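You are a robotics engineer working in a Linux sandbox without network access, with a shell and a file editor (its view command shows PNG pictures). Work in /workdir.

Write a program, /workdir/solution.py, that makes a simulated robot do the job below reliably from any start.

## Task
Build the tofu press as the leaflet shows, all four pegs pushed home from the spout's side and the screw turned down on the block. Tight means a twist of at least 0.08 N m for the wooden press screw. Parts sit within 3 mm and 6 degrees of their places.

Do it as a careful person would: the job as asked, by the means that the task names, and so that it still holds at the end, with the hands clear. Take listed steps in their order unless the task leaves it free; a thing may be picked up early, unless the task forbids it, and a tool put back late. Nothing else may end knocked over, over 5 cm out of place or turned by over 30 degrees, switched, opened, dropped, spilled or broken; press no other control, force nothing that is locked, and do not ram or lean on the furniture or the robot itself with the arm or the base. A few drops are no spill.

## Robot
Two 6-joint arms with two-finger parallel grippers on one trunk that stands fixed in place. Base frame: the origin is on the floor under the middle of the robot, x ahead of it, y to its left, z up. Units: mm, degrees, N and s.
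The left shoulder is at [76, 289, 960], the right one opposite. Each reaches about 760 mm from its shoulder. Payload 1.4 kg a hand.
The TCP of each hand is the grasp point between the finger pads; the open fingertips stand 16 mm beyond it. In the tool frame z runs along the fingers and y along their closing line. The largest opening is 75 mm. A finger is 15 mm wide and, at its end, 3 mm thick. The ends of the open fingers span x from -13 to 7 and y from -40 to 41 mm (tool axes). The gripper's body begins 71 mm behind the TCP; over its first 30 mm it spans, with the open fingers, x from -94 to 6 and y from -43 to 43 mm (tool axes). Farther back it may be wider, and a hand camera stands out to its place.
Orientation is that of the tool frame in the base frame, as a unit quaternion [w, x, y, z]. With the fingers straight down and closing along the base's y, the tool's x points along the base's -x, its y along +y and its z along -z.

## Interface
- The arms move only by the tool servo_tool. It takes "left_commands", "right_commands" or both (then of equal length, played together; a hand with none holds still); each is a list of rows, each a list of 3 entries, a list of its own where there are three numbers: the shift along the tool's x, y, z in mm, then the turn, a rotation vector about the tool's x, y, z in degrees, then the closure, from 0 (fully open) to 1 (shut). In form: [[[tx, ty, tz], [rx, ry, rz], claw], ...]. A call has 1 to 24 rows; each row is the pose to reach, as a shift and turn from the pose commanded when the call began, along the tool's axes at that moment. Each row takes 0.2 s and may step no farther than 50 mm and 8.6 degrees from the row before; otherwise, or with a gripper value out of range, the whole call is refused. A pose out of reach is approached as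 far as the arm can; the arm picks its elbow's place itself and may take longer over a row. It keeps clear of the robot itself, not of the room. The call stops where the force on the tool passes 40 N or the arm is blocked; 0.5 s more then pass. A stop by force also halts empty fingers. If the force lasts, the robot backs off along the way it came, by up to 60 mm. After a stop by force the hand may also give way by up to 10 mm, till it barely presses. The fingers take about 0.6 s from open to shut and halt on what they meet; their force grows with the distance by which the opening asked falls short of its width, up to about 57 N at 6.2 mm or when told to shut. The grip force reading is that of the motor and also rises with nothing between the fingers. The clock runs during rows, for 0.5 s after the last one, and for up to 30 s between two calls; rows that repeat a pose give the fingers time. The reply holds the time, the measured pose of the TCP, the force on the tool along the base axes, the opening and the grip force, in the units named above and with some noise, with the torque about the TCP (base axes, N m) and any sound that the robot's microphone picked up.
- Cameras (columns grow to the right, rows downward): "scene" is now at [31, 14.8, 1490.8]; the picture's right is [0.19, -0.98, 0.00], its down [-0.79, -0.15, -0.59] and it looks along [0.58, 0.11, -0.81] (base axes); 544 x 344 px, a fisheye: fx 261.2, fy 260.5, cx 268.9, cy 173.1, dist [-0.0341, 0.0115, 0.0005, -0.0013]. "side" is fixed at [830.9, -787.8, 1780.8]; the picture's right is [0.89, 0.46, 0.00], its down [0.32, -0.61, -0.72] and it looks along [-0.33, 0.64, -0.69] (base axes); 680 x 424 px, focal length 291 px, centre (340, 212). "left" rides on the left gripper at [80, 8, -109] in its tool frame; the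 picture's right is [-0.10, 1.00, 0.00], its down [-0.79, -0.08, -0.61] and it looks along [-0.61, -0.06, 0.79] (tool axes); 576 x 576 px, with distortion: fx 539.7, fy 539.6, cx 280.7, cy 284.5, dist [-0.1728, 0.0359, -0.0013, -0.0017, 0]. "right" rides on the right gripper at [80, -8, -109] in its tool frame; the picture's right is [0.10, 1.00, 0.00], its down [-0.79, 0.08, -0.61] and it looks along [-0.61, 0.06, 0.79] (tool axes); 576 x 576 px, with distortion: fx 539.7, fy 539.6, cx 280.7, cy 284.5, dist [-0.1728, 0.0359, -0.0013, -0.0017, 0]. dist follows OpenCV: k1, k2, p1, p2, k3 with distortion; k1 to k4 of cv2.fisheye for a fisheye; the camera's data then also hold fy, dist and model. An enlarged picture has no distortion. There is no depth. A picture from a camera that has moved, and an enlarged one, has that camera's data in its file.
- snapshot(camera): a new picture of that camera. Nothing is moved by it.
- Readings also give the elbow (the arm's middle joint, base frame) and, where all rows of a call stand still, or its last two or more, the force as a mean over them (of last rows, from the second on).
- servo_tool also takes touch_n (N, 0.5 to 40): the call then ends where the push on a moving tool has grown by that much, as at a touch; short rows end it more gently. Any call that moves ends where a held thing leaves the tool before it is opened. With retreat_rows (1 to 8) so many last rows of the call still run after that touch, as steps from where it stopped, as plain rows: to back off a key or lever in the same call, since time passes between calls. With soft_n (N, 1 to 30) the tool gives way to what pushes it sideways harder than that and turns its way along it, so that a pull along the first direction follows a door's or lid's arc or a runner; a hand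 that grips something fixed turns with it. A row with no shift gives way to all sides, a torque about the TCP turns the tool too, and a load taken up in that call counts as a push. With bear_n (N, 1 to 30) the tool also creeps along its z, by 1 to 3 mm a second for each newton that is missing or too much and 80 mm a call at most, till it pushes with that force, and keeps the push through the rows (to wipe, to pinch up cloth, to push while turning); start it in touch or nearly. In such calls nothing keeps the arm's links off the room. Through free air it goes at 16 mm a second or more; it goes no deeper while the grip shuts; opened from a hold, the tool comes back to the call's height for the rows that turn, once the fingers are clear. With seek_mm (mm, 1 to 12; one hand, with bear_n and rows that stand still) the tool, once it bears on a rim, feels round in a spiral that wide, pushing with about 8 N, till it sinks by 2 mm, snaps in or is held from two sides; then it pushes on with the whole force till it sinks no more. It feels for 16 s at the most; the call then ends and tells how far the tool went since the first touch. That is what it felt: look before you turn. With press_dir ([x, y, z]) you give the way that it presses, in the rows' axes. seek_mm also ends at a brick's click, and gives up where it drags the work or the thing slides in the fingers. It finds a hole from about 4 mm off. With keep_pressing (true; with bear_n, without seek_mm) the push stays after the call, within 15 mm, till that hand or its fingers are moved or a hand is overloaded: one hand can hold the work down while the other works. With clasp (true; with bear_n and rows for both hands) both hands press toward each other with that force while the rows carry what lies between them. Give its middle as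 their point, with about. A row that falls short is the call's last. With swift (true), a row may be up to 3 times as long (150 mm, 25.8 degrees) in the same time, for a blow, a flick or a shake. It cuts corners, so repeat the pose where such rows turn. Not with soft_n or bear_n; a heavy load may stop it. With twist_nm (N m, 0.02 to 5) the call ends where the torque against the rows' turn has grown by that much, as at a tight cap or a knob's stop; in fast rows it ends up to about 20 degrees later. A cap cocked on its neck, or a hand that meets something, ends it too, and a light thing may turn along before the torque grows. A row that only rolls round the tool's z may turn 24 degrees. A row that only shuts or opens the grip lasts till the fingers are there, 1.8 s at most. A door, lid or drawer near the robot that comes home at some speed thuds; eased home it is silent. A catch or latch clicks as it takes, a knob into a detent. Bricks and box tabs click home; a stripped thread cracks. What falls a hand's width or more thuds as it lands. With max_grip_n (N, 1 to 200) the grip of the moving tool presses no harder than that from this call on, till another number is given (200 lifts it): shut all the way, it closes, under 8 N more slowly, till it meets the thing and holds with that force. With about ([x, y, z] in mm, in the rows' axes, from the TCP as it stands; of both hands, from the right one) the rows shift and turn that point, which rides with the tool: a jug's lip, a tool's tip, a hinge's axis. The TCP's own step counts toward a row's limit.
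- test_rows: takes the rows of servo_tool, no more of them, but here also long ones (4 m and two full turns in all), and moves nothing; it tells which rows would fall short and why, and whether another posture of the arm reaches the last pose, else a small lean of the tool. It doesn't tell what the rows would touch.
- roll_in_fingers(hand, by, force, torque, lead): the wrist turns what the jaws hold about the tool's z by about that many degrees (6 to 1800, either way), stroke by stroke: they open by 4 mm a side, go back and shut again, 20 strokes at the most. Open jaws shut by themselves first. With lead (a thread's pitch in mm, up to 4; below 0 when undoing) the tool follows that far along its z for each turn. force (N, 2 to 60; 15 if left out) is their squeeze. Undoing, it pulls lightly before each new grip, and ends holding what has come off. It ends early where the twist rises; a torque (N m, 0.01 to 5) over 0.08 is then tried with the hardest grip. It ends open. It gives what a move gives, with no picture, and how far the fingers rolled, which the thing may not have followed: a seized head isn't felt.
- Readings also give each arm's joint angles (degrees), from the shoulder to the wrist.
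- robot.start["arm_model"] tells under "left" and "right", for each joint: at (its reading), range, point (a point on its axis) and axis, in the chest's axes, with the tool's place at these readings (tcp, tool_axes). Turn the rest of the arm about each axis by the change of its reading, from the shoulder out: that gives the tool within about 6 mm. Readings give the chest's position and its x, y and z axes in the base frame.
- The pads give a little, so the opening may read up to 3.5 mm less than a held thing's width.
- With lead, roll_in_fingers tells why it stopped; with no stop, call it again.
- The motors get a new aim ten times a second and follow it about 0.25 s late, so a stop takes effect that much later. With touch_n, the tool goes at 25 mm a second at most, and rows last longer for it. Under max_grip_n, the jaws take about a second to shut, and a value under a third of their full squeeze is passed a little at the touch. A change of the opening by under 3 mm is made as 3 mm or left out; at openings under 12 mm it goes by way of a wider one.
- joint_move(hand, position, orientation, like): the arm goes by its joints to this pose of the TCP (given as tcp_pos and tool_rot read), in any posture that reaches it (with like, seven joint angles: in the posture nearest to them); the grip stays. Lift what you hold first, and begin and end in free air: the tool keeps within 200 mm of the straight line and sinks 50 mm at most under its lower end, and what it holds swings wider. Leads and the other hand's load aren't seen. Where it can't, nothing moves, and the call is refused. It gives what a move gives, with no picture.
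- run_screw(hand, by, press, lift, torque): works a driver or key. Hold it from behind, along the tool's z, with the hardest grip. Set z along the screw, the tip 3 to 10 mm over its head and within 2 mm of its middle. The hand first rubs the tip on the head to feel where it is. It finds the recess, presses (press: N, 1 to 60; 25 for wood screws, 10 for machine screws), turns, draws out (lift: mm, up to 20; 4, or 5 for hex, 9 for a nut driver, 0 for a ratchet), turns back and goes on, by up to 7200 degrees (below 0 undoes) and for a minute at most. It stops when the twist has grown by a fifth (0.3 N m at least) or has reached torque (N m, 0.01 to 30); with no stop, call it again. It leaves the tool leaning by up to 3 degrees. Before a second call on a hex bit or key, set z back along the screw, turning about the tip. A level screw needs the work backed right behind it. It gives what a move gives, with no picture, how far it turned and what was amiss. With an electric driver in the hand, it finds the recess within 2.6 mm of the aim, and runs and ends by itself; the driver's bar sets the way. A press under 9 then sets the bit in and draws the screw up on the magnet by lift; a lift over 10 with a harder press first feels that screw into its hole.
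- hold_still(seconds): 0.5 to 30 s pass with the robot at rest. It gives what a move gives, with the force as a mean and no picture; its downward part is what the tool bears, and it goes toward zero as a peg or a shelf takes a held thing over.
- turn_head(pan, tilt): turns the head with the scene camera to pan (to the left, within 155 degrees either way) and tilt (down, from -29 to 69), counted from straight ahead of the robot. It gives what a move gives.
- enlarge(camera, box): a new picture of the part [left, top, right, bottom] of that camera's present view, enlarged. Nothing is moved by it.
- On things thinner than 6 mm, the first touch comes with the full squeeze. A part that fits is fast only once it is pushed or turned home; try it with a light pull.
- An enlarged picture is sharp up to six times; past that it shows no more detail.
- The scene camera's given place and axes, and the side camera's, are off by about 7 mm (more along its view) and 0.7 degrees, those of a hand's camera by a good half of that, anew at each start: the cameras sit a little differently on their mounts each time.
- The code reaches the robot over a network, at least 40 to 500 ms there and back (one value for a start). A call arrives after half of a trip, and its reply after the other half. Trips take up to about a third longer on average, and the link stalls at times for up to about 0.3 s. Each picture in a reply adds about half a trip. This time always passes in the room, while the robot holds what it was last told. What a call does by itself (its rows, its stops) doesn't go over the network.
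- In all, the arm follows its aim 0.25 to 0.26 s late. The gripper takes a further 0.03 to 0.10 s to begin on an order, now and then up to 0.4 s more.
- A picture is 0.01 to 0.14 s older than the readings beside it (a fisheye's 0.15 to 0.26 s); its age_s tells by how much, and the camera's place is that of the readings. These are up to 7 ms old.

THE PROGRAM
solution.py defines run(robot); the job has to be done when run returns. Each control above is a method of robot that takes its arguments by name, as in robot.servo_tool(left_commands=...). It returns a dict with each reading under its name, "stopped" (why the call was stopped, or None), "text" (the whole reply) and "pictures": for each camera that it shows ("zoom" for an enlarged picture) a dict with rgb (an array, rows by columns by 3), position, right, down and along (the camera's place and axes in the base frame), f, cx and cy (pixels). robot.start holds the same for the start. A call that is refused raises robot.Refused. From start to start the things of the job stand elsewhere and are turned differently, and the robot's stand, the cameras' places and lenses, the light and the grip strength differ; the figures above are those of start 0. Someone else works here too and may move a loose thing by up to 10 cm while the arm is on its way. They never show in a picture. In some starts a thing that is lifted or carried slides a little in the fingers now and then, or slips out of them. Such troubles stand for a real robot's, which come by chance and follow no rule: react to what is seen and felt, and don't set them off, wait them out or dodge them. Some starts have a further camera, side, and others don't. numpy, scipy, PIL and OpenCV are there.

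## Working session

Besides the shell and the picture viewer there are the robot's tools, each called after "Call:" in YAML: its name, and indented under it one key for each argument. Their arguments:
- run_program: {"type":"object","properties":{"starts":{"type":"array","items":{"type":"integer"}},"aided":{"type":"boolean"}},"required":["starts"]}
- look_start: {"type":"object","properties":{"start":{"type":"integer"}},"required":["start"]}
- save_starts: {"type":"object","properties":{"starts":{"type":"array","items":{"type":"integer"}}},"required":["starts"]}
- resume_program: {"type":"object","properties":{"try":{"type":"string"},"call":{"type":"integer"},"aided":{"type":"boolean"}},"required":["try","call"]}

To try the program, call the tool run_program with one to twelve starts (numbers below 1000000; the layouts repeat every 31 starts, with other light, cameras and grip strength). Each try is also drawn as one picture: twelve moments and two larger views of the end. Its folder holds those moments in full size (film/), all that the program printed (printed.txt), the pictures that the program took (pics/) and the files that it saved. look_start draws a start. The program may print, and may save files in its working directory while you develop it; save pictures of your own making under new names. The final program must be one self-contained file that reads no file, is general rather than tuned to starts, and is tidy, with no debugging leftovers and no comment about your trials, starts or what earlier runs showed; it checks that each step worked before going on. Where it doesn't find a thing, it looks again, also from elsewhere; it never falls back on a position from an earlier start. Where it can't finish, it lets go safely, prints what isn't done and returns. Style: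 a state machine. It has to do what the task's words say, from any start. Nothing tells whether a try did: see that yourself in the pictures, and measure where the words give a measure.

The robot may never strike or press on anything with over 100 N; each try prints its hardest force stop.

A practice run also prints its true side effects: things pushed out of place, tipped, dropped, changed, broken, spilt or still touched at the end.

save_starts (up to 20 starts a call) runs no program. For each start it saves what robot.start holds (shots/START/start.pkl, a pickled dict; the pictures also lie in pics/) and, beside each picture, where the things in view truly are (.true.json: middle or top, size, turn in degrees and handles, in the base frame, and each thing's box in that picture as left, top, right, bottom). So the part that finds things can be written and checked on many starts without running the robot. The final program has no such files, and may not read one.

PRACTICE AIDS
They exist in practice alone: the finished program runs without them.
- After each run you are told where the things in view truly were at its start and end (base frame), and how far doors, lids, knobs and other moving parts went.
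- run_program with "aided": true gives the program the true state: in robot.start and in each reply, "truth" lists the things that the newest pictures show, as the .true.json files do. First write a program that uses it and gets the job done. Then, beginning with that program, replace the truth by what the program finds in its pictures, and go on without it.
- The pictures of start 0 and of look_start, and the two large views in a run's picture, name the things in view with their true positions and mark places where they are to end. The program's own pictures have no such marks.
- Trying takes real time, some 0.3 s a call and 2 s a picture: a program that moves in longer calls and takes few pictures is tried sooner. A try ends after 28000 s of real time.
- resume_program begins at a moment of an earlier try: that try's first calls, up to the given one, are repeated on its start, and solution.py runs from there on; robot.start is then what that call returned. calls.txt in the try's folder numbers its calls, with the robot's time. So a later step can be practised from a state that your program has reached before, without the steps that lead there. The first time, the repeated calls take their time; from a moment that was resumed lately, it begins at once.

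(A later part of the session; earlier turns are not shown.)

```bash
cd /workdir && ls && wc -l src/* && cat src/10_geometry.py src/20_parts.py
```

```text
a1.py
a2.py
a3.py
a4.py
a5.py
a6.py
a7.py
a8.py
b1.py
b2.py
body2.pkl
bp.py
build.sh
c1.py
dbg.py
dev.sh
devprog.py
e_a.py
e_b.py
e_c.py
e_d.py
ed.py
f1.py
f2.py
fake.py
fin.py
fing.pkl
ft.sh
fv.py
k1.py
k2.py
k3.py
kin0.py
lg.py
m1.py
mkw.py
mont.py
mounts.pkl
mv.py
o1.txt
o2.txt
ov.py
p1.py
ph.py
pics
pk2png.py
prog.py
q1.py
q2.pkl
q2.py
q3.py
q4.py
q5.py
rp.py
runs
s1.py
s2.py
sh.py
shots
smoke.py
solution.py
src
src_bak1
src_bak2
st.py
start0
sv.pkl
sv0.py
sv1.py
t1.py
t2.py
t3.py
t4.py
t5.py
t6.py
tr.py
v.sh
v1.py
v2.py
v3.py
wi.py
wi2.py
worlds
xl.py
   239 src/10_geometry.py
   172 src/20_parts.py
   359 src/30_belief.py
   279 src/40_arm.py
   186 src/50_survey.py
   259 src/55_world.py
   382 src/60_plan.py
   341 src/70_skills.py
   192 src/80_machine.py
    22 src/e1.py
    48 src/e2.py
    68 src/e3.py
    36 src/e4.py
    38 src/e5.py
    39 src/e6.py
    21 src/e7.py
    25 src/x_base.py
   136 src/x_dev.py
    31 src/x_kin.py
    12 src/x_log.py
    21 src/x_y.py
  2906 total
import collections
import functools
import itertools

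import cv2
import numpy as np
from scipy.spatial.transform import Rotation

cv2.setNumThreads(1)
EYE = np.eye(3)
EX, EY, EZ = EYE


# ---------------------------------------------------------------- rigid motions

def vec(*values):
    return np.array(values, float)


def unit(v):
    return v / np.maximum(np.linalg.norm(v, axis=-1, keepdims=True), 1e-9)


def turn(v):
    """Rotation matrix of a rotation vector in degrees."""
    return cv2.Rodrigues(np.radians(np.asarray(v, float)))[0]


def turn_of(R):
    """Rotation vector, in degrees, of a rotation matrix."""
    return np.degrees(Rotation.from_matrix(R[..., :3, :3]).as_rotvec())


def frame(p=(0, 0, 0), R=EYE):
    T = np.eye(4)
    T[:3, :3], T[:3, 3] = R, p
    return T


def inverse(T):
    return frame(-T[:3, :3].T @ T[:3, 3], T[:3, :3].T)


def carry(T, points):
    return points @ T[:3, :3].T + T[:3, 3]


def shifted(T, v):
    return frame(T[:3, 3] + v, T[:3, :3])


def turned(T, v, pivot=None):
    pivot = T[:3, 3] if pivot is None else pivot
    R = turn(v)
    return frame(pivot + R @ (T[:3, 3] - pivot), R @ T[:3, :3])


def gap(a, b):
    """Shift and turn that lead from pose a to pose b."""
    return b[:3, 3] - a[:3, 3], turn_of(b[:3, :3] @ a[:3, :3].T)


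def between(a, b, share):
    shift, rot = gap(a, b)
    return shifted(turned(a, rot * share), shift * share)


def skew(v):
    return np.array([[0, -v[2], v[1]], [v[2], 0, -v[0]], [-v[1], v[0], 0.0]])


def heading(v):
    return np.degrees(np.arctan2(v[1], v[0]))


def length(v):
    return float(np.linalg.norm(v))


# ---------------------------------------------------------------- shapes

def box(x, y, z):
    """Corners of a box; a single number stands for a span about zero."""
    return np.array([(-s, s) if np.isscalar(s) else sorted(s) for s in (x, y, z)], float).T


class Shape:
    """Boxes less cut-out boxes, with round rods and the rims of drilled holes.

    A rod is (axis, start point, length, radius at the start, radius at the end);
    a rim is (axis, centre, radius, sign of the face's normal).
    """
    STEP = 1.5

    def __init__(self, tint, add=(), cut=(), rods=(), rims=(), rounding=0.0):
        self.tint, self.rods, self.rounding = tint, rods, rounding
        self.boxes = np.zeros((0, 2, 3))
        rows = self._carve(np.array(add), np.array(cut).reshape(-1, 2, 3)) if add else []
        for axis, centre, radius, sign in rims:
            rows.append(self._circle(axis, centre, radius, sign, -1))
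        self.hull = list(self.boxes)
        for axis, start, size, r0, r1 in rods:
            end = start + EYE[axis] * size
            for point, radius, sign in ((start, r0, -1), (end, r1, 1)):
                if not any(a == axis and length(s + EYE[a] * n * (sign < 0) - point) < 0.1
                           and abs((q1 if sign < 0 else q0) - radius) < 0.1 for a, s, n, q0, q1 in rods):
                    rows.append(self._circle(axis, point, radius, sign, 1))
            side = (1 - EYE[axis]) * max(r0, r1)
            self.hull.append(np.array([start - side, end + side]))
        self.hull = np.array(self.hull)
        self.lo, self.hi = self.hull[:, 0].min(0), self.hull[:, 1].max(0)
        self.corners = np.array(list(itertools.product(*zip(self.lo, self.hi))))
        self.edges = np.vstack(rows)

    @staticmethod
    def _rows(points, tangent, first, second, convex):
        """Edge samples: point, tangent, both faces' normals, convexity, running number."""
        rows = np.zeros((len(points), 14))
        rows[:, 0:3], rows[:, 3:6], rows[:, 6:9], rows[:, 9:12] = points, tangent, first, second
        rows[:, 12], rows[:, 13] = convex, np.arange(len(points))
        return rows

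    def _circle(self, axis, centre, radius, sign, outward):
        angle = np.linspace(0, 2 * np.pi, int(2 * np.pi * radius / self.STEP), endpoint=False)[:, None]
        radial = np.cos(angle) * EYE[(axis + 1) % 3] + np.sin(angle) * EYE[(axis + 2) % 3]
        return self._rows(centre + radius * radial, np.cross(EYE[axis], radial), sign * EYE[axis], outward * radial, 1)

    def _carve(self, add, cut):
        grid = [np.unique(np.concatenate([add[:, :, a].ravel(), cut[:, :, a].ravel()])) for a in range(3)]
        middles = np.stack(np.meshgrid(*[(g[1:] + g[:-1]) / 2 for g in grid], indexing="ij"), -1)[..., None, :]
        full = (((middles > add[:, 0]) & (middles < add[:, 1])).all(-1).any(-1)
                & ~((middles > cut[:, 0]) & (middles < cut[:, 1])).all(-1).any(-1))
        todo, boxes = full.copy(), []
        while todo.any():
            lo = np.argwhere(todo)[0]
            hi = lo + 1
            for a in (1, 0, 2):
                for end, step in ((hi, 1), (lo, -1)):
                    while 0 <= end[a] + step <= full.shape[a]:
                        end[a] += step
                        if not full[tuple(map(slice, lo, hi))].all():
                            end[a] -= step
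                            break
            todo[tuple(map(slice, lo, hi))] = False
            boxes.append([[grid[a][end[a]] for a in range(3)] for end in (lo, hi)])
        self.boxes = np.array(boxes)
        rows, padded = [], np.pad(full, 1)
        for a in range(3):
            b, c = (a + 1) % 3, (a + 2) % 3
            cells = padded.transpose(a, b, c)[1:-1]
            for j, k in itertools.product(range(len(grid[b])), range(len(grid[c]))):
                around = cells[:, j:j + 2, k:k + 2].reshape(-1, 4)
                for code, run in itertools.groupby(range(len(around)), lambda i: tuple(around[i])):
                    run = list(run)
                    if sum(code) not in (1, 3):
                        continue
                    convex = sum(code) == 1
                    odd, sign = code.index(convex), -1 if convex else 1
                    along = np.arange(grid[a][run[0]] + 1 + self.rounding,
                                      grid[a][run[-1] + 1] - 0.99 - self.rounding, self.STEP)
                    points = along[:, None] * EYE[a] + grid[b][j] * EYE[b] + grid[c][k] * EYE[c]
                    rows.append(self._rows(points, EYE[a], sign * (odd // 2 * 2 - 1) * EYE[b],
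                                           sign * (odd % 2 * 2 - 1) * EYE[c], convex))
        return rows

    def outline(self, eye):
        """Edge samples that face an eye given in the shape's frame; column 12 then marks outline edges."""
        rows = self.edges
        sight = unit(eye - rows[:, :3])
        first, second = (sight * rows[:, 6:9]).sum(1), (sight * rows[:, 9:12]).sum(1)
        convex = rows[:, 12] > 0
        crease = np.minimum(first, second) > 0.06
        keep = np.where(convex, np.maximum(first, second) > 0.06, crease)
        if self.rounding:
            keep &= ~crease
        rows = rows[keep]
        rows[:, 12] = ~crease[keep]
        if self.rounding:
            soft = np.flatnonzero((np.abs(rows[:, 3:6]).max(1) == 1) & (np.abs(rows[:, :2]).max(1) >= self.boxes[0, 1, 0]))
            corner, normal = rows[soft, 6:9] + rows[soft, 9:12], unit(np.cross(rows[soft, 3:6], eye - rows[soft, :3]))
            normal *= np.sign((normal * corner).sum(1, keepdims=True))
            rows[soft, :3] += self.rounding * (normal - corner)
            rows[soft, 6:9] = rows[soft, 9:12] = self.rounding * normal
        parts = [rows]
        for axis, start, size, r0, r1 in self.rods:
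            away = (eye - start) * (1 - EYE[axis])
            if length(away) < 1.5 * max(r0, r1):
                continue
            share = np.arange(0.75, size, self.STEP)[:, None] / size
            cosine = (r0 + r1) / 2 / length(away)
            for sign in (-1, 1):
                normal = unit(away) * cosine + sign * np.sqrt(1 - cosine ** 2) * np.cross(EYE[axis], unit(away))
                points = start + share * size * EYE[axis] + (r0 + share * (r1 - r0)) * normal
                parts.append(self._rows(points, unit(size * EYE[axis] + (r1 - r0) * normal), normal, normal, 1))
        return np.vstack(parts)

    def hides(self, eye, points):
        """Which of the points this shape hides from the eye, all in the shape's frame."""
        rays = (points - eye).astype(np.float32)
        rays[np.abs(rays) < 1e-6] = 1e-6
        hidden = np.zeros(len(points), bool)
        near = np.flatnonzero(pierced(np.array([[self.lo, self.hi]]) - eye, rays))
        rays = rays[near]
        if len(self.boxes):
            hidden[near] = pierced(self.boxes - eye, rays)
        for axis, start, size, r0, r1 in self.rods:
            flat, offset = rays * (1 - EYE[axis]), (eye - start) * (1 - EYE[axis])
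            a, b = (flat * flat).sum(1), flat @ offset
            root = b * b - a * (offset @ offset - (min(r0, r1) - 0.2) ** 2)
            spread = np.sqrt(np.maximum(root, 0))
            ends = (start[axis] + vec(0, size)[:, None] - eye[axis]) / rays[:, axis]
            enter, leave = np.maximum((-b - spread) / a, ends.min(0)), np.minimum((-b + spread) / a, ends.max(0))
            hidden[near] |= (root > 0) & (enter < leave) & (enter < 1) & (leave > 0)
        return hidden

    def distance(self, points):
        """Distance of points from the shape's solid, below zero inside."""
        best = np.full(len(points), np.inf)
        for lo, hi in self.boxes:
            best = np.minimum(best, outside(np.maximum(lo - points, points - hi)))
        for axis, start, size, r0, r1 in self.rods:
            offset = points - start
            radial = np.linalg.norm(offset * (1 - EYE[axis]), axis=1) - max(r0, r1)
            best = np.minimum(best, outside(np.c_[radial, np.maximum(-offset[:, axis], offset[:, axis] - size)]))
        return best


def outside(excess):
    return np.sqrt((np.maximum(excess, 0) ** 2).sum(1)) + np.minimum(excess.max(1), 0)


def pierced(boxes, rays):
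    """Which rays from the origin meet one of the boxes before their end."""
    enter, leave = np.float32(0), np.float32(1)
    for a in range(3):
        slope = 1 / rays[:, a, None]
        t0, t1 = slope * boxes[:, 0, a].astype(np.float32), slope * boxes[:, 1, a].astype(np.float32)
        enter, leave = np.maximum(enter, np.minimum(t0, t1)), np.minimum(leave, np.maximum(t0, t1))
    return (enter < leave).any(1)


# ---------------------------------------------------------------- the kit
# Each part's frame has z up as it sits in the finished press, x away from the spout
# and y along the base. A peg's x runs from its head to its tip.

BOTH = (-1, 1)
GROOVE_X, SLOT_Y, SOCKET_Y = 46.0, 71.0, 125.0
BASE_WEIGHT, FEET, PITCH = 11.0, 3.0, 2.0

BASE = Shape(
    "honey",
    add=[box(85, 155, (0, 26)), box((-108, -85), 13, (6, 19))]
    + [box(20.7, (s * 100.3, s * 149.7), (26, 59)) for s in BOTH],
    cut=[box((s * 39.3, s * 52.7), 95.7, (18, 26)) for s in BOTH]
    + [box(10.7, (s * 107.3, s * 142.7), (18, 59)) for s in BOTH] + [box((-108, 30), 6, (12, 26))],
    rims=[(0, vec(-20.7, s * SOCKET_Y, 43), 4.6, -1) for s in BOTH])
LONG_BOARD = Shape(
    "pale", add=[box(6, 95, (0, 68))], cut=[box(6, (s * 64.3, s * 77.7), (37, 68)) for s in BOTH],
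    rims=[(0, vec(6 * s, y, z), 1.7, s) for s in BOTH for y in (-45, -15, 15, 45) for z in (26.3, 46.3)])
END_BOARD = Shape(
    "pale", add=[box(70, 6, (0, 60))], cut=[box((s * 39.3, s * 52.7), 6, (0, 30)) for s in BOTH],
    rims=[(1, vec(x, 6 * s, z), 1.7, s) for s in BOTH for x in (-20, 0, 20) for z in (18.2, 38.2)])
GRATE = Shape("brown", add=[box(39, 64, (0, 16))], cut=[box((s * 7, s * 27), 50, (0, 16)) for s in BOTH])
LID = Shape("pale", add=[box(39, 64, (0, 12)), box(10, 45, (12, 50))],
            rods=[(2, vec(0, 0, 50), 6, 5, 5), (2, vec(0, 0, 56), 3, 5, 3.5)])
BLOCK = Shape("red", rods=[(2, vec(0, 0, 0), 26, 22.6, 22.6)])
UPRIGHT = Shape("brown", add=[box(10, 17, (0, 109)), box(10, 11, (109, 158))],
                rims=[(0, vec(10 * s, 0, z), 4.7, s) for s in BOTH for z in (25, 136)])
BEAM = Shape("brown", add=[box(21, 150, (0, 22))], cut=[box(10.7, (s * 113.3, s * 136.7), (0, 22)) for s in BOTH],
             rims=[(2, vec(0, 0, 11 + 11 * s), 9.4, s) for s in BOTH])
PEG = Shape("red", rods=[(0, vec(0.5, 0, 0), 19.5, 8.6, 8.6), (0, vec(20, 0, 0), 44, 4.1, 4.1),
                         (0, vec(64, 0, 0), 6, 4.1, 2.7)])
SCREW = Shape("red", add=[box(9, 29, (44, 64))], rounding=3.0,
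              rods=[(2, vec(0, 0, 0), 4, 6, 8), (2, vec(0, 0, 4), 40, 8, 8)])


def tray(half):
    return ([box(165, half, (0, 7))] + [box((s * 160.5, s * 165), half, (7, 10)) for s in BOTH]
            + [box(165, (s * (half - 4.5), s * half), (7, 10)) for s in BOTH])


RACKS = [(x, 42.3 + s * 25) for x in (-30, 25) for s in BOTH] + [(x, s * 50 - 3) for x in (80, 135) for s in BOTH]
LEFT_TRAY = Shape(
    "green", add=tray(132.5) + [box((-125, -89), (-105.5, -69.5), (7, 26.3)), box((-98, -88), (-45, 119), (7, 11.1))]
    + [box((x + s * 7.7, x + s * 15), (y - 9, y + 9), (7, 21)) for x, y in RACKS for s in BOTH],
    rims=[(2, vec(-107, -87.4, 26.3), 9.8, 1)])
RIGHT_TRAY = Shape("green", add=tray(127.5))


def leaflet_room(wings):
    """The room that the leaflet may take up behind the base's first place; beside the base it begins farther back."""
    return Shape("paper", add=[box((front + 0.2 * z, 320), half, (z, z + 50))
                               for z in range(0, 300, 50) for front, half in ((108, 170), (max(wings, 108), 240))])


class Finger(Shape):
    """A wedge whose pad is the plane y = 0 and which thickens toward one side."""
    PROFILE = np.array([(-52, -92, 24.0), (-42, -69, 20.3), (-31, -49, 15.8), (-10, -27, 7.5), (3, -16, 5.2), (16, -5, 2.6)])
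    OUTLINE = np.array([(6.95, 22.87, -48.05), (6.9, 15.34, -29.98), (6.78, 7.61, -11.28), (6.52, 4.52, 6.94),
                        (6.84, 2.6, 16.09), (6.19, 0.03, 15.93), (-4.15, 0.01, 15.92), (-16.35, 0.05, 2.72),
                        (-26.76, 0.72, -8.88), (-43.4, 1.86, -27.2)])

    def __init__(self, side):
        z, back, thick = self.PROFILE.T
        levels = np.linspace(z[0], z[-1], 13)
        add = [box((np.interp(a, z, back), 7), (0, side * np.interp(a, z, thick)), (a, b))
               for a, b in zip(levels, levels[1:])]
        super().__init__("finger", add + [box((-94, 9), (0, side * 25), (-71, z[0]))])
        line, rows = self.OUTLINE * (1, side, 1), []
        for a, b in zip(line, line[1:]):
            share = np.arange(0.75, length(b - a), self.STEP)[:, None] / length(b - a)
            outward = unit(np.cross(a - vec(80, 0, -109), b - a)) * side
            rows.append(self._rows(a + share * (b - a), unit(b - a), outward, outward, 1))
        self.edges = np.vstack(rows)

    def outline(self, eye):
        return self.edges.copy()


FINGERS = [Finger(side) for side in BOTH]
PALM = Shape("finger", add=[box((-94, 11), 60, (-110, -60))])
CUFF = Shape("finger", rods=[(2, vec(-44, 0, -250), 160, 34, 34)], add=[box((50, 105), 30, (-140, -90))])
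LIMB = Shape("finger", rods=[(2, vec(0, 0, -35), 330, 42, 42)])


@functools.lru_cache(64)
def hand_balls(width):
    """Balls (centre and radius, in the tool's frame) that stand for a hand with this opening."""
    z, back, thick = Finger.PROFILE.T
    balls = []
    for level in (14.7, 10, 5, 0, -6, -13, -21, -30, -40):
        rear, radius = np.interp(level, z, back), np.interp(level, z, thick) / 2
        for x in np.linspace(rear + radius, 7 - radius, int((7 - rear) / (5 + radius)) + 2):
            balls += [(x, s * (width / 2 + radius), level, radius) for s in BOTH]
    balls += [(x, s * (width / 2 + 11), -60, 15) for x in (-84, -62, -42, -22, -2) for s in BOTH]
    balls += [(x, y, -84, 18) for x in (-82, -56, -30, -5) for y in (-32, 0, 32)]
    balls += [(-44, 0, level, 40) for level in (-115, -150, -185, -220)]
    return np.array(balls + [(20, 0, -115, 26), (50, 0, -120, 28), (86, -12, -118, 30), (86, 12, -118, 30)])


class Kind:
    """A shape with its weight, the axes that may be up when it rests, its symmetry and the places to grip it.

    A pinch is (point, closing axis, width); the hand may come to it from any side that the part leaves free.
    """

    def __init__(self, name, shape, ups=(EZ,), spin=(2, 1), weight=0.0, pinches=(), depths=(0, 6, 11), yaws=range(0, 360, 10)):
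        self.name, self.shape, self.weight, self.pinches, self.depths = name, shape, weight, pinches, depths
        self.centre = (shape.lo + shape.hi) / 2
        axis, count = spin
        self.turns = np.array([turned(np.eye(4), EYE[axis] * 360 * k / count, self.centre) for k in range(count)])
        self.attitudes = []
        for up, yaw in itertools.product(ups, yaws):
            R = turn(yaw * EZ) @ turn(90 * np.cross(up, EZ) + 180 * EX * (up[2] < 0))
            twins = (R @ self.turns[:, :3, :3])[:, None]
            if not self.attitudes or np.abs(twins - self.attitudes).max((2, 3)).min() > 0.14 * (count > 2) + 1e-3:
                self.attitudes.append(R)
        self.balls = self._fill(shape)
        self.probes = shape.corners if count < 3 else self.centre + (shape.corners[[0, -1]] - self.centre) * EYE[axis]

    @staticmethod
    def _fill(shape):
        """Balls that stand for the part: large ones inside it, and points along its edges."""
        grid = np.stack(np.meshgrid(*[np.linspace(a + 4, b - 4, int((b - a) / 9) + 2) for a, b in zip(shape.lo, shape.hi)]), -1)
        inner = np.c_[grid.reshape(-1, 3), -shape.distance(grid.reshape(-1, 3))]
        inner, rim = inner[inner[:, 3] > 3], shape.edges[shape.edges[:, 13] % 7 == 0, :3]
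        return np.vstack([inner[::len(inner) // 60 + 1], np.c_[rim, np.zeros(len(rim))]])

    def resting(self, R, spot):
        """The pose in which the part rests in this attitude with its middle over a spot."""
        low = ((self.shape.corners - self.centre) @ R[2]).min() - FEET * (self.shape is BASE)
        return frame(spot - low * EZ - R @ self.centre, R)

    def steady(self, R):
        """Whether the part may be left in this attitude."""
        return self.name in ("long board", "end board", "upright", "beam") and R[2, 2] > -0.5 or R[2] @ self.attitudes[0][2] > 0.9

    def grips(self):
        """Tool poses in the part's frame, with the width and the drawback of each."""
        poses, widths, costs = [], [], []
        for point, axis, width in self.pinches:
            balls = hand_balls(width + 7)
            for sign, angle, depth in itertools.product(BOTH, range(0, 360, 10), self.depths):
                along = turn(EYE[axis] * angle)[:, (axis + 1) % 3]
                T = frame(point - depth * along, np.c_[np.cross(sign * EYE[axis], along), sign * EYE[axis], along])
                if all((self.shape.distance(carry(T, balls[:, :3] - back * EZ)) - balls[:, 3]).min() > 1 for back in (0, 12, 25)):
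                    poses.append(T)
                    widths.append(width)
                    costs.append(0.12 * depth + 0.015 * length(point - self.centre) + 5 * (width > 60))
        return np.array(poses), np.array(widths), np.array(costs)


SQUARE = range(-24, 25, 3)
KINDS = [
    Kind("left tray", LEFT_TRAY, yaws=SQUARE),
    Kind("right tray", RIGHT_TRAY, yaws=SQUARE),
    Kind("base", BASE, pinches=[(vec(0, s * SOCKET_Y, 46), 1, 49.4) for s in BOTH], yaws=SQUARE),
    Kind("beam", BEAM, (EZ, EX), (2, 2), 1.7, [(vec(0, y, 12), 0, 42) for y in (0, 25)] + [(vec(0, 25, 11), 2, 22)]),
    Kind("grate", GRATE, (EZ,), (2, 2), 0.8, [(vec(0, y, 8), 0, 14) for y in (0, 14)] + [(vec(0, 57, 8), 1, 14)]),
    Kind("upright", UPRIGHT, (EX, EY, EZ), (2, 2), 0.6,
         [(vec(0, 0, z), 1, 34) for z in (60, 85)] + [(vec(0, 0, z), 0, 20) for z in (65, 95)]),
    Kind("lid", LID, (EZ,), (2, 2), 1.2, [(vec(0, y, 36), 0, 20) for y in (0, 20)]),
    Kind("long board", LONG_BOARD, (EZ, EX, -EZ), (2, 2), 0.9,
         [(vec(0, 86.35, 55), 1, 17.3), (vec(0, 0, 52), 0, 12), (vec(0, 35, 52), 0, 12), (vec(0, 0, 34), 2, 68)]),
    Kind("end board", END_BOARD, (EZ, EY, -EZ), (2, 2), 0.55,
         [(vec(x, 0, 46), 1, 12) for x in (0, 18)] + [(vec(61.35, 0, 12), 0, 17.3), (vec(0, 0, 30), 2, 60)]),
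    Kind("screw", SCREW, (EX, EZ, -EZ), (2, 2), 0.2, [(vec(0, 0, 54), 1, 57), (vec(0, 0, 54), 0, 17)]),
    Kind("block", BLOCK, (EZ,), (2, 18), 0.3, [(vec(0, 0, 14), 0, 45.2)]),
    Kind("peg", PEG, (EZ, EX), (0, 24), 0.05, [(vec(11, 0, 0), 1, 16)], (11, 13.5))]
KIND = {kind.name: kind for kind in KINDS}
```

```bash
cd /workdir && cat src/55_world.py
```

```text
# ---------------------------------------------------------------- the robot's picture of the room

class Part(Node):
    """One thing of the kit. It rests on the table, rides in a hand or sits in the press, as its parent tells."""

    def __init__(self, belief, kind, table):
        super().__init__(belief, kind.name, np.eye(4), table, kind.shape)
        self.kind, self.known, self.step, self.twin = kind, False, None, np.eye(4)
        self.grudges, self.origin = 0.0, None

    @property
    def middle(self):
        return carry(self.world(), self.kind.centre)

    @property
    def carried(self):
        return self.parent.name in ("left", "right")

    @property
    def slack(self):
        """How far the part may have strayed without anything having been felt."""
        if self.carried:
            return [4, 0.1, 4, 0.5, 7, 0.5]
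        tilt = 0.1 if self.name == "base" else 3
        return [2.0] * 6 if self.step else [4, 4, tilt / 6, tilt, tilt, 1.5 + tilt]

    def shake(self, doubt):
        """Add doubt, with turns about the part's middle, or about the pinch that holds it."""
        self.loosen(doubt, np.zeros(3) if self.carried else carry(self.pose, self.kind.centre))


class World:
    COUNTS = {"long board": 2, "end board": 2, "upright": 2, "peg": 4}
    SEEN, SURE = 0.36, 0.52

    def __init__(self, robot):
        self.robot, self.belief = robot, Belief()
        self.table = Node(self.belief, "table", frame((0, 0, 740)))
        self.table.loosen([0, 0, 12, 0, 0, 0])
        self.head = Node(self.belief, "head", np.eye(4))
        self.plan_eye = Node(self.belief, "plan", np.eye(4), self.head)
        self.parts = [Part(self.belief, kind, self.table) for kind in KINDS for _ in range(self.COUNTS.get(kind.name, 1))]
        self.trays, self.base = self.parts[:2], self.parts[2]
        self.leaflet = Fixture(leaflet_room(0), self.table, frame((Survey.FAR, 0, 0)))
        self.arms = [Arm(self, "left", -1), Arm(self, "right", 1)]
        self.edge, self.top = vec(0, 0), None
        self.sizes = {name: data["rgb"].shape[1::-1] for name, data in robot.start["pictures"].items()}
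        self.lens = {key: robot.start["pictures"]["scene"][key] for key in ("f", "cx", "cy", "dist")}
        self.rng = np.random.default_rng(0)

    def servo(self, **arguments):
        reply = self.robot.servo_tool(**arguments)
        for arm in self.arms:
            arm.read(reply)
        return reply

    def known(self):
        return [part for part in self.parts if part.known]

    def obstacles(self, part=None):
        return [body for body in self.known() if body is not part and not body.carried] + [self.leaflet]

    def holder(self, step):
        """The part that sits in a step's place, if any."""
        return next((part for part in self.parts if part.step is step), None)

    def seat(self, step, base=None):
        """Where a step's part belongs, given where the parts that take it truly sit."""
        place, hosts = step.place, [(self.holder(other), other, point) for other, point in step.hosts]
        if hosts and all(part for part, _, _ in hosts):
            ideal = np.array([point for _, _, point in hosts])
            real = np.array([carry(part.pose @ inverse(part.twin) @ inverse(other.place), point) for part, other, point in hosts])
            yaw = (heading(real[-1] - real[0]) - heading(ideal[-1] - ideal[0]) + 180) % 360 - 180
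            place = shifted(turned(place, yaw * EZ), (real - ideal).mean(0) * (1 - np.abs(step.way)))
        return (self.base.world() if base is None else base) @ place

    def left(self, part):
        """How far a part that has entered its place is from home."""
        return -(inverse(self.seat(part.step)) @ part.world())[:3, 3] @ part.step.way

    def astray(self, part):
        """Whether a fitted part is clearly off its place; a peg or the screw may still be on its way in."""
        off = inverse(self.seat(part.step)) @ part.world() @ inverse(part.twin)
        shift, rot = carry(off, part.kind.centre) - part.kind.centre, turn_of(off)
        if part.shape.tint == "red":
            tilt = np.degrees(np.arccos(min(part.step.way @ off[:3, :3] @ part.step.way, 1)))
            shift, rot = shift * (1 - np.abs(part.step.way) * (part.name != "block")), vec(tilt)
        return length(shift) > 4.5 or length(rot) > 9

    def headroom(self):
        """How far the screw's tip is over the block."""
        return (self.holder(STEPS[-1]).pose - self.holder(BLOCK_STEP).pose)[2, 3] - BLOCK.hi[2]

    def loose(self, part, known):
        """Take it that a part is neither held nor fitted."""
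        part.put(part.world(), np.ones(6), self.table)
        part.known, part.step = known, None

    def level(self, spots, part=None):
        """Height of what a thing would rest on at some spots: the table, a tray or the base's plate."""
        heights = np.full(len(spots), self.table.pose[2, 3])
        for body, half, top in [(tray, tray.shape.hi[:2], 7) for tray in self.trays] + [(self.base, (85, 155), 26 + FEET)]:
            if body.known and body is not part and part not in self.parts[:3]:
                heights += top * (np.abs(carry(inverse(body.world()), spots)[:, :2]) < half).all(1)
        return heights

    def lay(self, part, pose, shift, rot):
        """Take it that a part rests about here, on whatever lies under its middle."""
        spot = carry(pose, part.kind.centre)
        corners = self.level(carry(pose, part.shape.corners), part)
        spot[2] = self.level(spot[None], part)[0]
        up = np.abs(pose[2, :3]).argmax()
        R = turn(np.degrees(np.cross(pose[:3, up] * np.sign(pose[2, up]), EZ))) @ pose[:3, :3]
        loose = 1 if np.ptp(corners) < 1 and part.name not in ("peg", "screw") else 8 if np.ptp(corners) < 1 else 25
        pose = part.kind.resting(R, spot)
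        part.put(pose, [shift, shift, 0.1 * loose, 0.12 * loose, 0.12 * loose, rot], self.table,
                 carry(inverse(self.table.pose) @ pose, part.kind.centre))

    def overlap(self, part, pose):
        """How deep a part in this pose would reach into the other parts."""
        balls = carry(pose, part.kind.balls[:, :3])[None], part.kind.balls[:, 3]
        bodies = [body for body in self.known() if part not in body.chain() and body not in self.trays]
        return -self.clearance(*balls, bodies)[0] * (part not in self.trays)

    def clearance(self, centres, radii, bodies, enough=20.0):
        """For each of some sets of balls, its distance from the nearest of the bodies."""
        points = centres.reshape(-1, 3)
        radii = np.broadcast_to(radii, centres.shape[:2]).ravel()
        best = np.full(len(points), enough)
        lo, hi = points.min(0) - radii.max() - enough, points.max(0) + radii.max() + enough
        for body in bodies:
            T = body.world()
            corners = carry(T, body.shape.corners)
            if (corners.min(0) < hi).all() and (corners.max(0) > lo).all():
                local = carry(inverse(T), points)
                near = np.flatnonzero(np.maximum(body.shape.lo - local, local - body.shape.hi).max(1) < radii + enough)
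                best[near] = np.minimum(best[near], body.shape.distance(local[near]) - radii[near])
        return best.reshape(len(centres), -1).min(1)

    def study(self, tiles):
        """Check the known parts against the head's pictures, and search them for the others."""
        survey = Survey(self, tiles)
        for _ in range(2):
            for part in [self.base] + self.trays + self.parts[3:]:
                if part.known and part.parent is self.table and part not in self.trays:
                    part.known = survey.worth(part, [body for body in self.known() if body is not part]) > 0.5 + 0.15 * (part.shape.tint != "red")
                if not part.known:
                    survey.find(part)
                if part is self.trays[1] and self.top is None:
                    rear = np.mean([tray.pose[0, 3] for tray in self.trays]) + 178
                    self.leaflet = Fixture(leaflet_room(rear - self.base.pose[0, 3]), self.table, frame(self.base.pose[:3, 3]))
        for tray in self.trays:
            survey.polish(tray)
        fit = Fit(self.belief, survey.picture, self.known())
        fit.refine([2.5, 1.5])
        fit.keep()
        self.edge, self.top = survey.front(), survey.outline()

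    def aim_head(self):
        self.robot.turn_head(pan=0, tilt=52)
        self.head.put(camera_pose(self.robot.snapshot(camera="scene")["pictures"]["scene"]), [7, 7, 9, 0.7, 0.7, 0.7])

    def head_picture(self, point, half):
        """A part of the head's view about a point, reaching so many of its pixels to each side."""
        local, lens = carry(inverse(self.head.pose), point), self.lens
        angle = np.arctan2(length(local[:2]), local[2])
        pixel = vec(lens["cx"], lens["cy"]) + lens["f"] * angle * (1 + lens["dist"][0] * angle ** 2) * unit(local[:2])
        x, y = np.clip(pixel, half, vec(*self.sizes["scene"]) - half).astype(int).tolist()
        return self.robot.enlarge(camera="scene", box=[x - half, y - half, x + half, y + half])["pictures"]["zoom"]

    def survey(self):
        self.study([self.head_picture(vec(440, y, self.table.pose[2, 3]), 74) for y in (-480, -160, 160, 480)])

    def picture(self, arm, focus):
        if arm is None:
            return Picture(self.head_picture(focus, 45), self.head)
        data = self.robot.enlarge(camera=arm.name, box=[0, 0, *self.sizes[arm.name]])["pictures"]["zoom"]
        arm.note(camera_pose(data) @ inverse(arm.mount))
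        return Picture(data, arm.eye)

    def _fitted(self, picture, bodies, covers, singles, tries):
        """The best of some fits of the belief to a picture; the belief is left in that fit's state.

        If watched parts or the base still fit poorly after the usual tries, two more allow for their having strayed.
        """
        singles = [part for part in singles if part in bodies]
        before, best, suspects = self.belief.save(), (-1, None, None), []
        for attempt in range(tries + 2):
            self.belief.restore(before)
            wide = attempt >= tries
            for part in suspects * wide:
                part.shake(part.slack)
            fit = Fit(self.belief, picture, bodies, covers)
            if 1 < attempt != tries:
                fit.jump(self.rng)
            if attempt != 1:
                for group in [[body for body in bodies if body not in singles]] + [[part] for part in singles]:
                    fit.search(group)
            fit.refine([12, 8, 5, 3.5, 2.2, 1.5] if attempt > 1 or fit.spread > 25 else [6, 4, 2.5, 1.5])
            if fit.merit(singles) - 0.06 * wide > best[0]:
                best = fit.merit(singles) - 0.06 * wide, fit, self.belief.save()
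                suspects = [part for part, score in fit.scores().items() if score < self.SURE and part in singles + [self.base]]
            if not suspects and (best[0] > 0.58 or attempt >= tries - 1):
                break
        self.belief.restore(best[2])
        return best[1]

    def look(self, arm=None, focus=None, watch=(), fingers=False, tries=3):
        """Take a picture with a hand or the head and learn from it. Watched parts may have shifted a little.

        Returns, for each body that should show, how well the picture bears it out.
        """
        picture = self.picture(arm, focus)
        covers = [cover for other in self.arms for cover in other.covers if other is not arm or cover in arm.covers[:3]]
        if fingers:
            fit = self._fitted(picture, arm.fingers, [], [], tries)
            if fit.total() > 0.4:
                fit.keep()
        singles = [part for part in self.known() if part in watch or part.carried]
        bodies, before = self.known(), self.belief.save()
        fit = self._fitted(picture, bodies, covers, singles, tries)
        scores = fit.scores()
        doubtful = [body for body in scores if scores[body] < self.SEEN]
        if doubtful:
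            self.belief.restore(before)
            fit = self._fitted(picture, [body for body in bodies if body not in doubtful], covers + doubtful, singles, 2)
        if fit.total() > 0.42:
            fit.keep()
            return scores
        self.belief.restore(before)
        return dict.fromkeys(scores, 0.0)

    def inspect(self):
        """Look at the press with the head. The latest parts count as loose again if they are not in their places."""
        fitted = [part for part in map(self.holder, STEPS) if part]
        latest = fitted[-(len(fitted) if len(fitted) < 5 else 1):]
        pegs = [part for part in fitted if part.name == "peg"]
        for part in fitted:
            part.shake([1.5 if part in pegs else 0.4, 0.4, 0.6, 0.4, 0.4, 0.4])
        views = [self.look(None, carry(self.base.world(), vec(0, y, 90)), watch=latest + pegs) for y in (-70, 70)]
        for part in latest:
            score = max((view[part] for view in views if part in view), default=self.SURE)
            if score < 0.7 * self.SEEN or score > self.SURE and self.astray(part):
                self.loose(part, score > self.SURE)

    def suppose(self, part, step, least):
        """Try whether a part that is missing has found a step's place by itself."""
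        screw = part.name == "screw"
        for yaw, left in itertools.product(range(0, 180, 30), (-4, -12)) if screw else [(0, short) for short in step.shorts]:
            part.put(turned(self.seat(step) @ step.pose(left), yaw * EZ), 1 + 2 * np.append(np.abs(step.way), 4 * screw * EZ), self.base)
            part.known, part.step, part.twin = True, step, np.eye(4)
            score = self.look(None, part.middle, watch=[part]).get(part, 0)
            if score > least and not self.astray(part):
                return
            self.loose(part, score > self.SURE)
            if part.known:
                return
```

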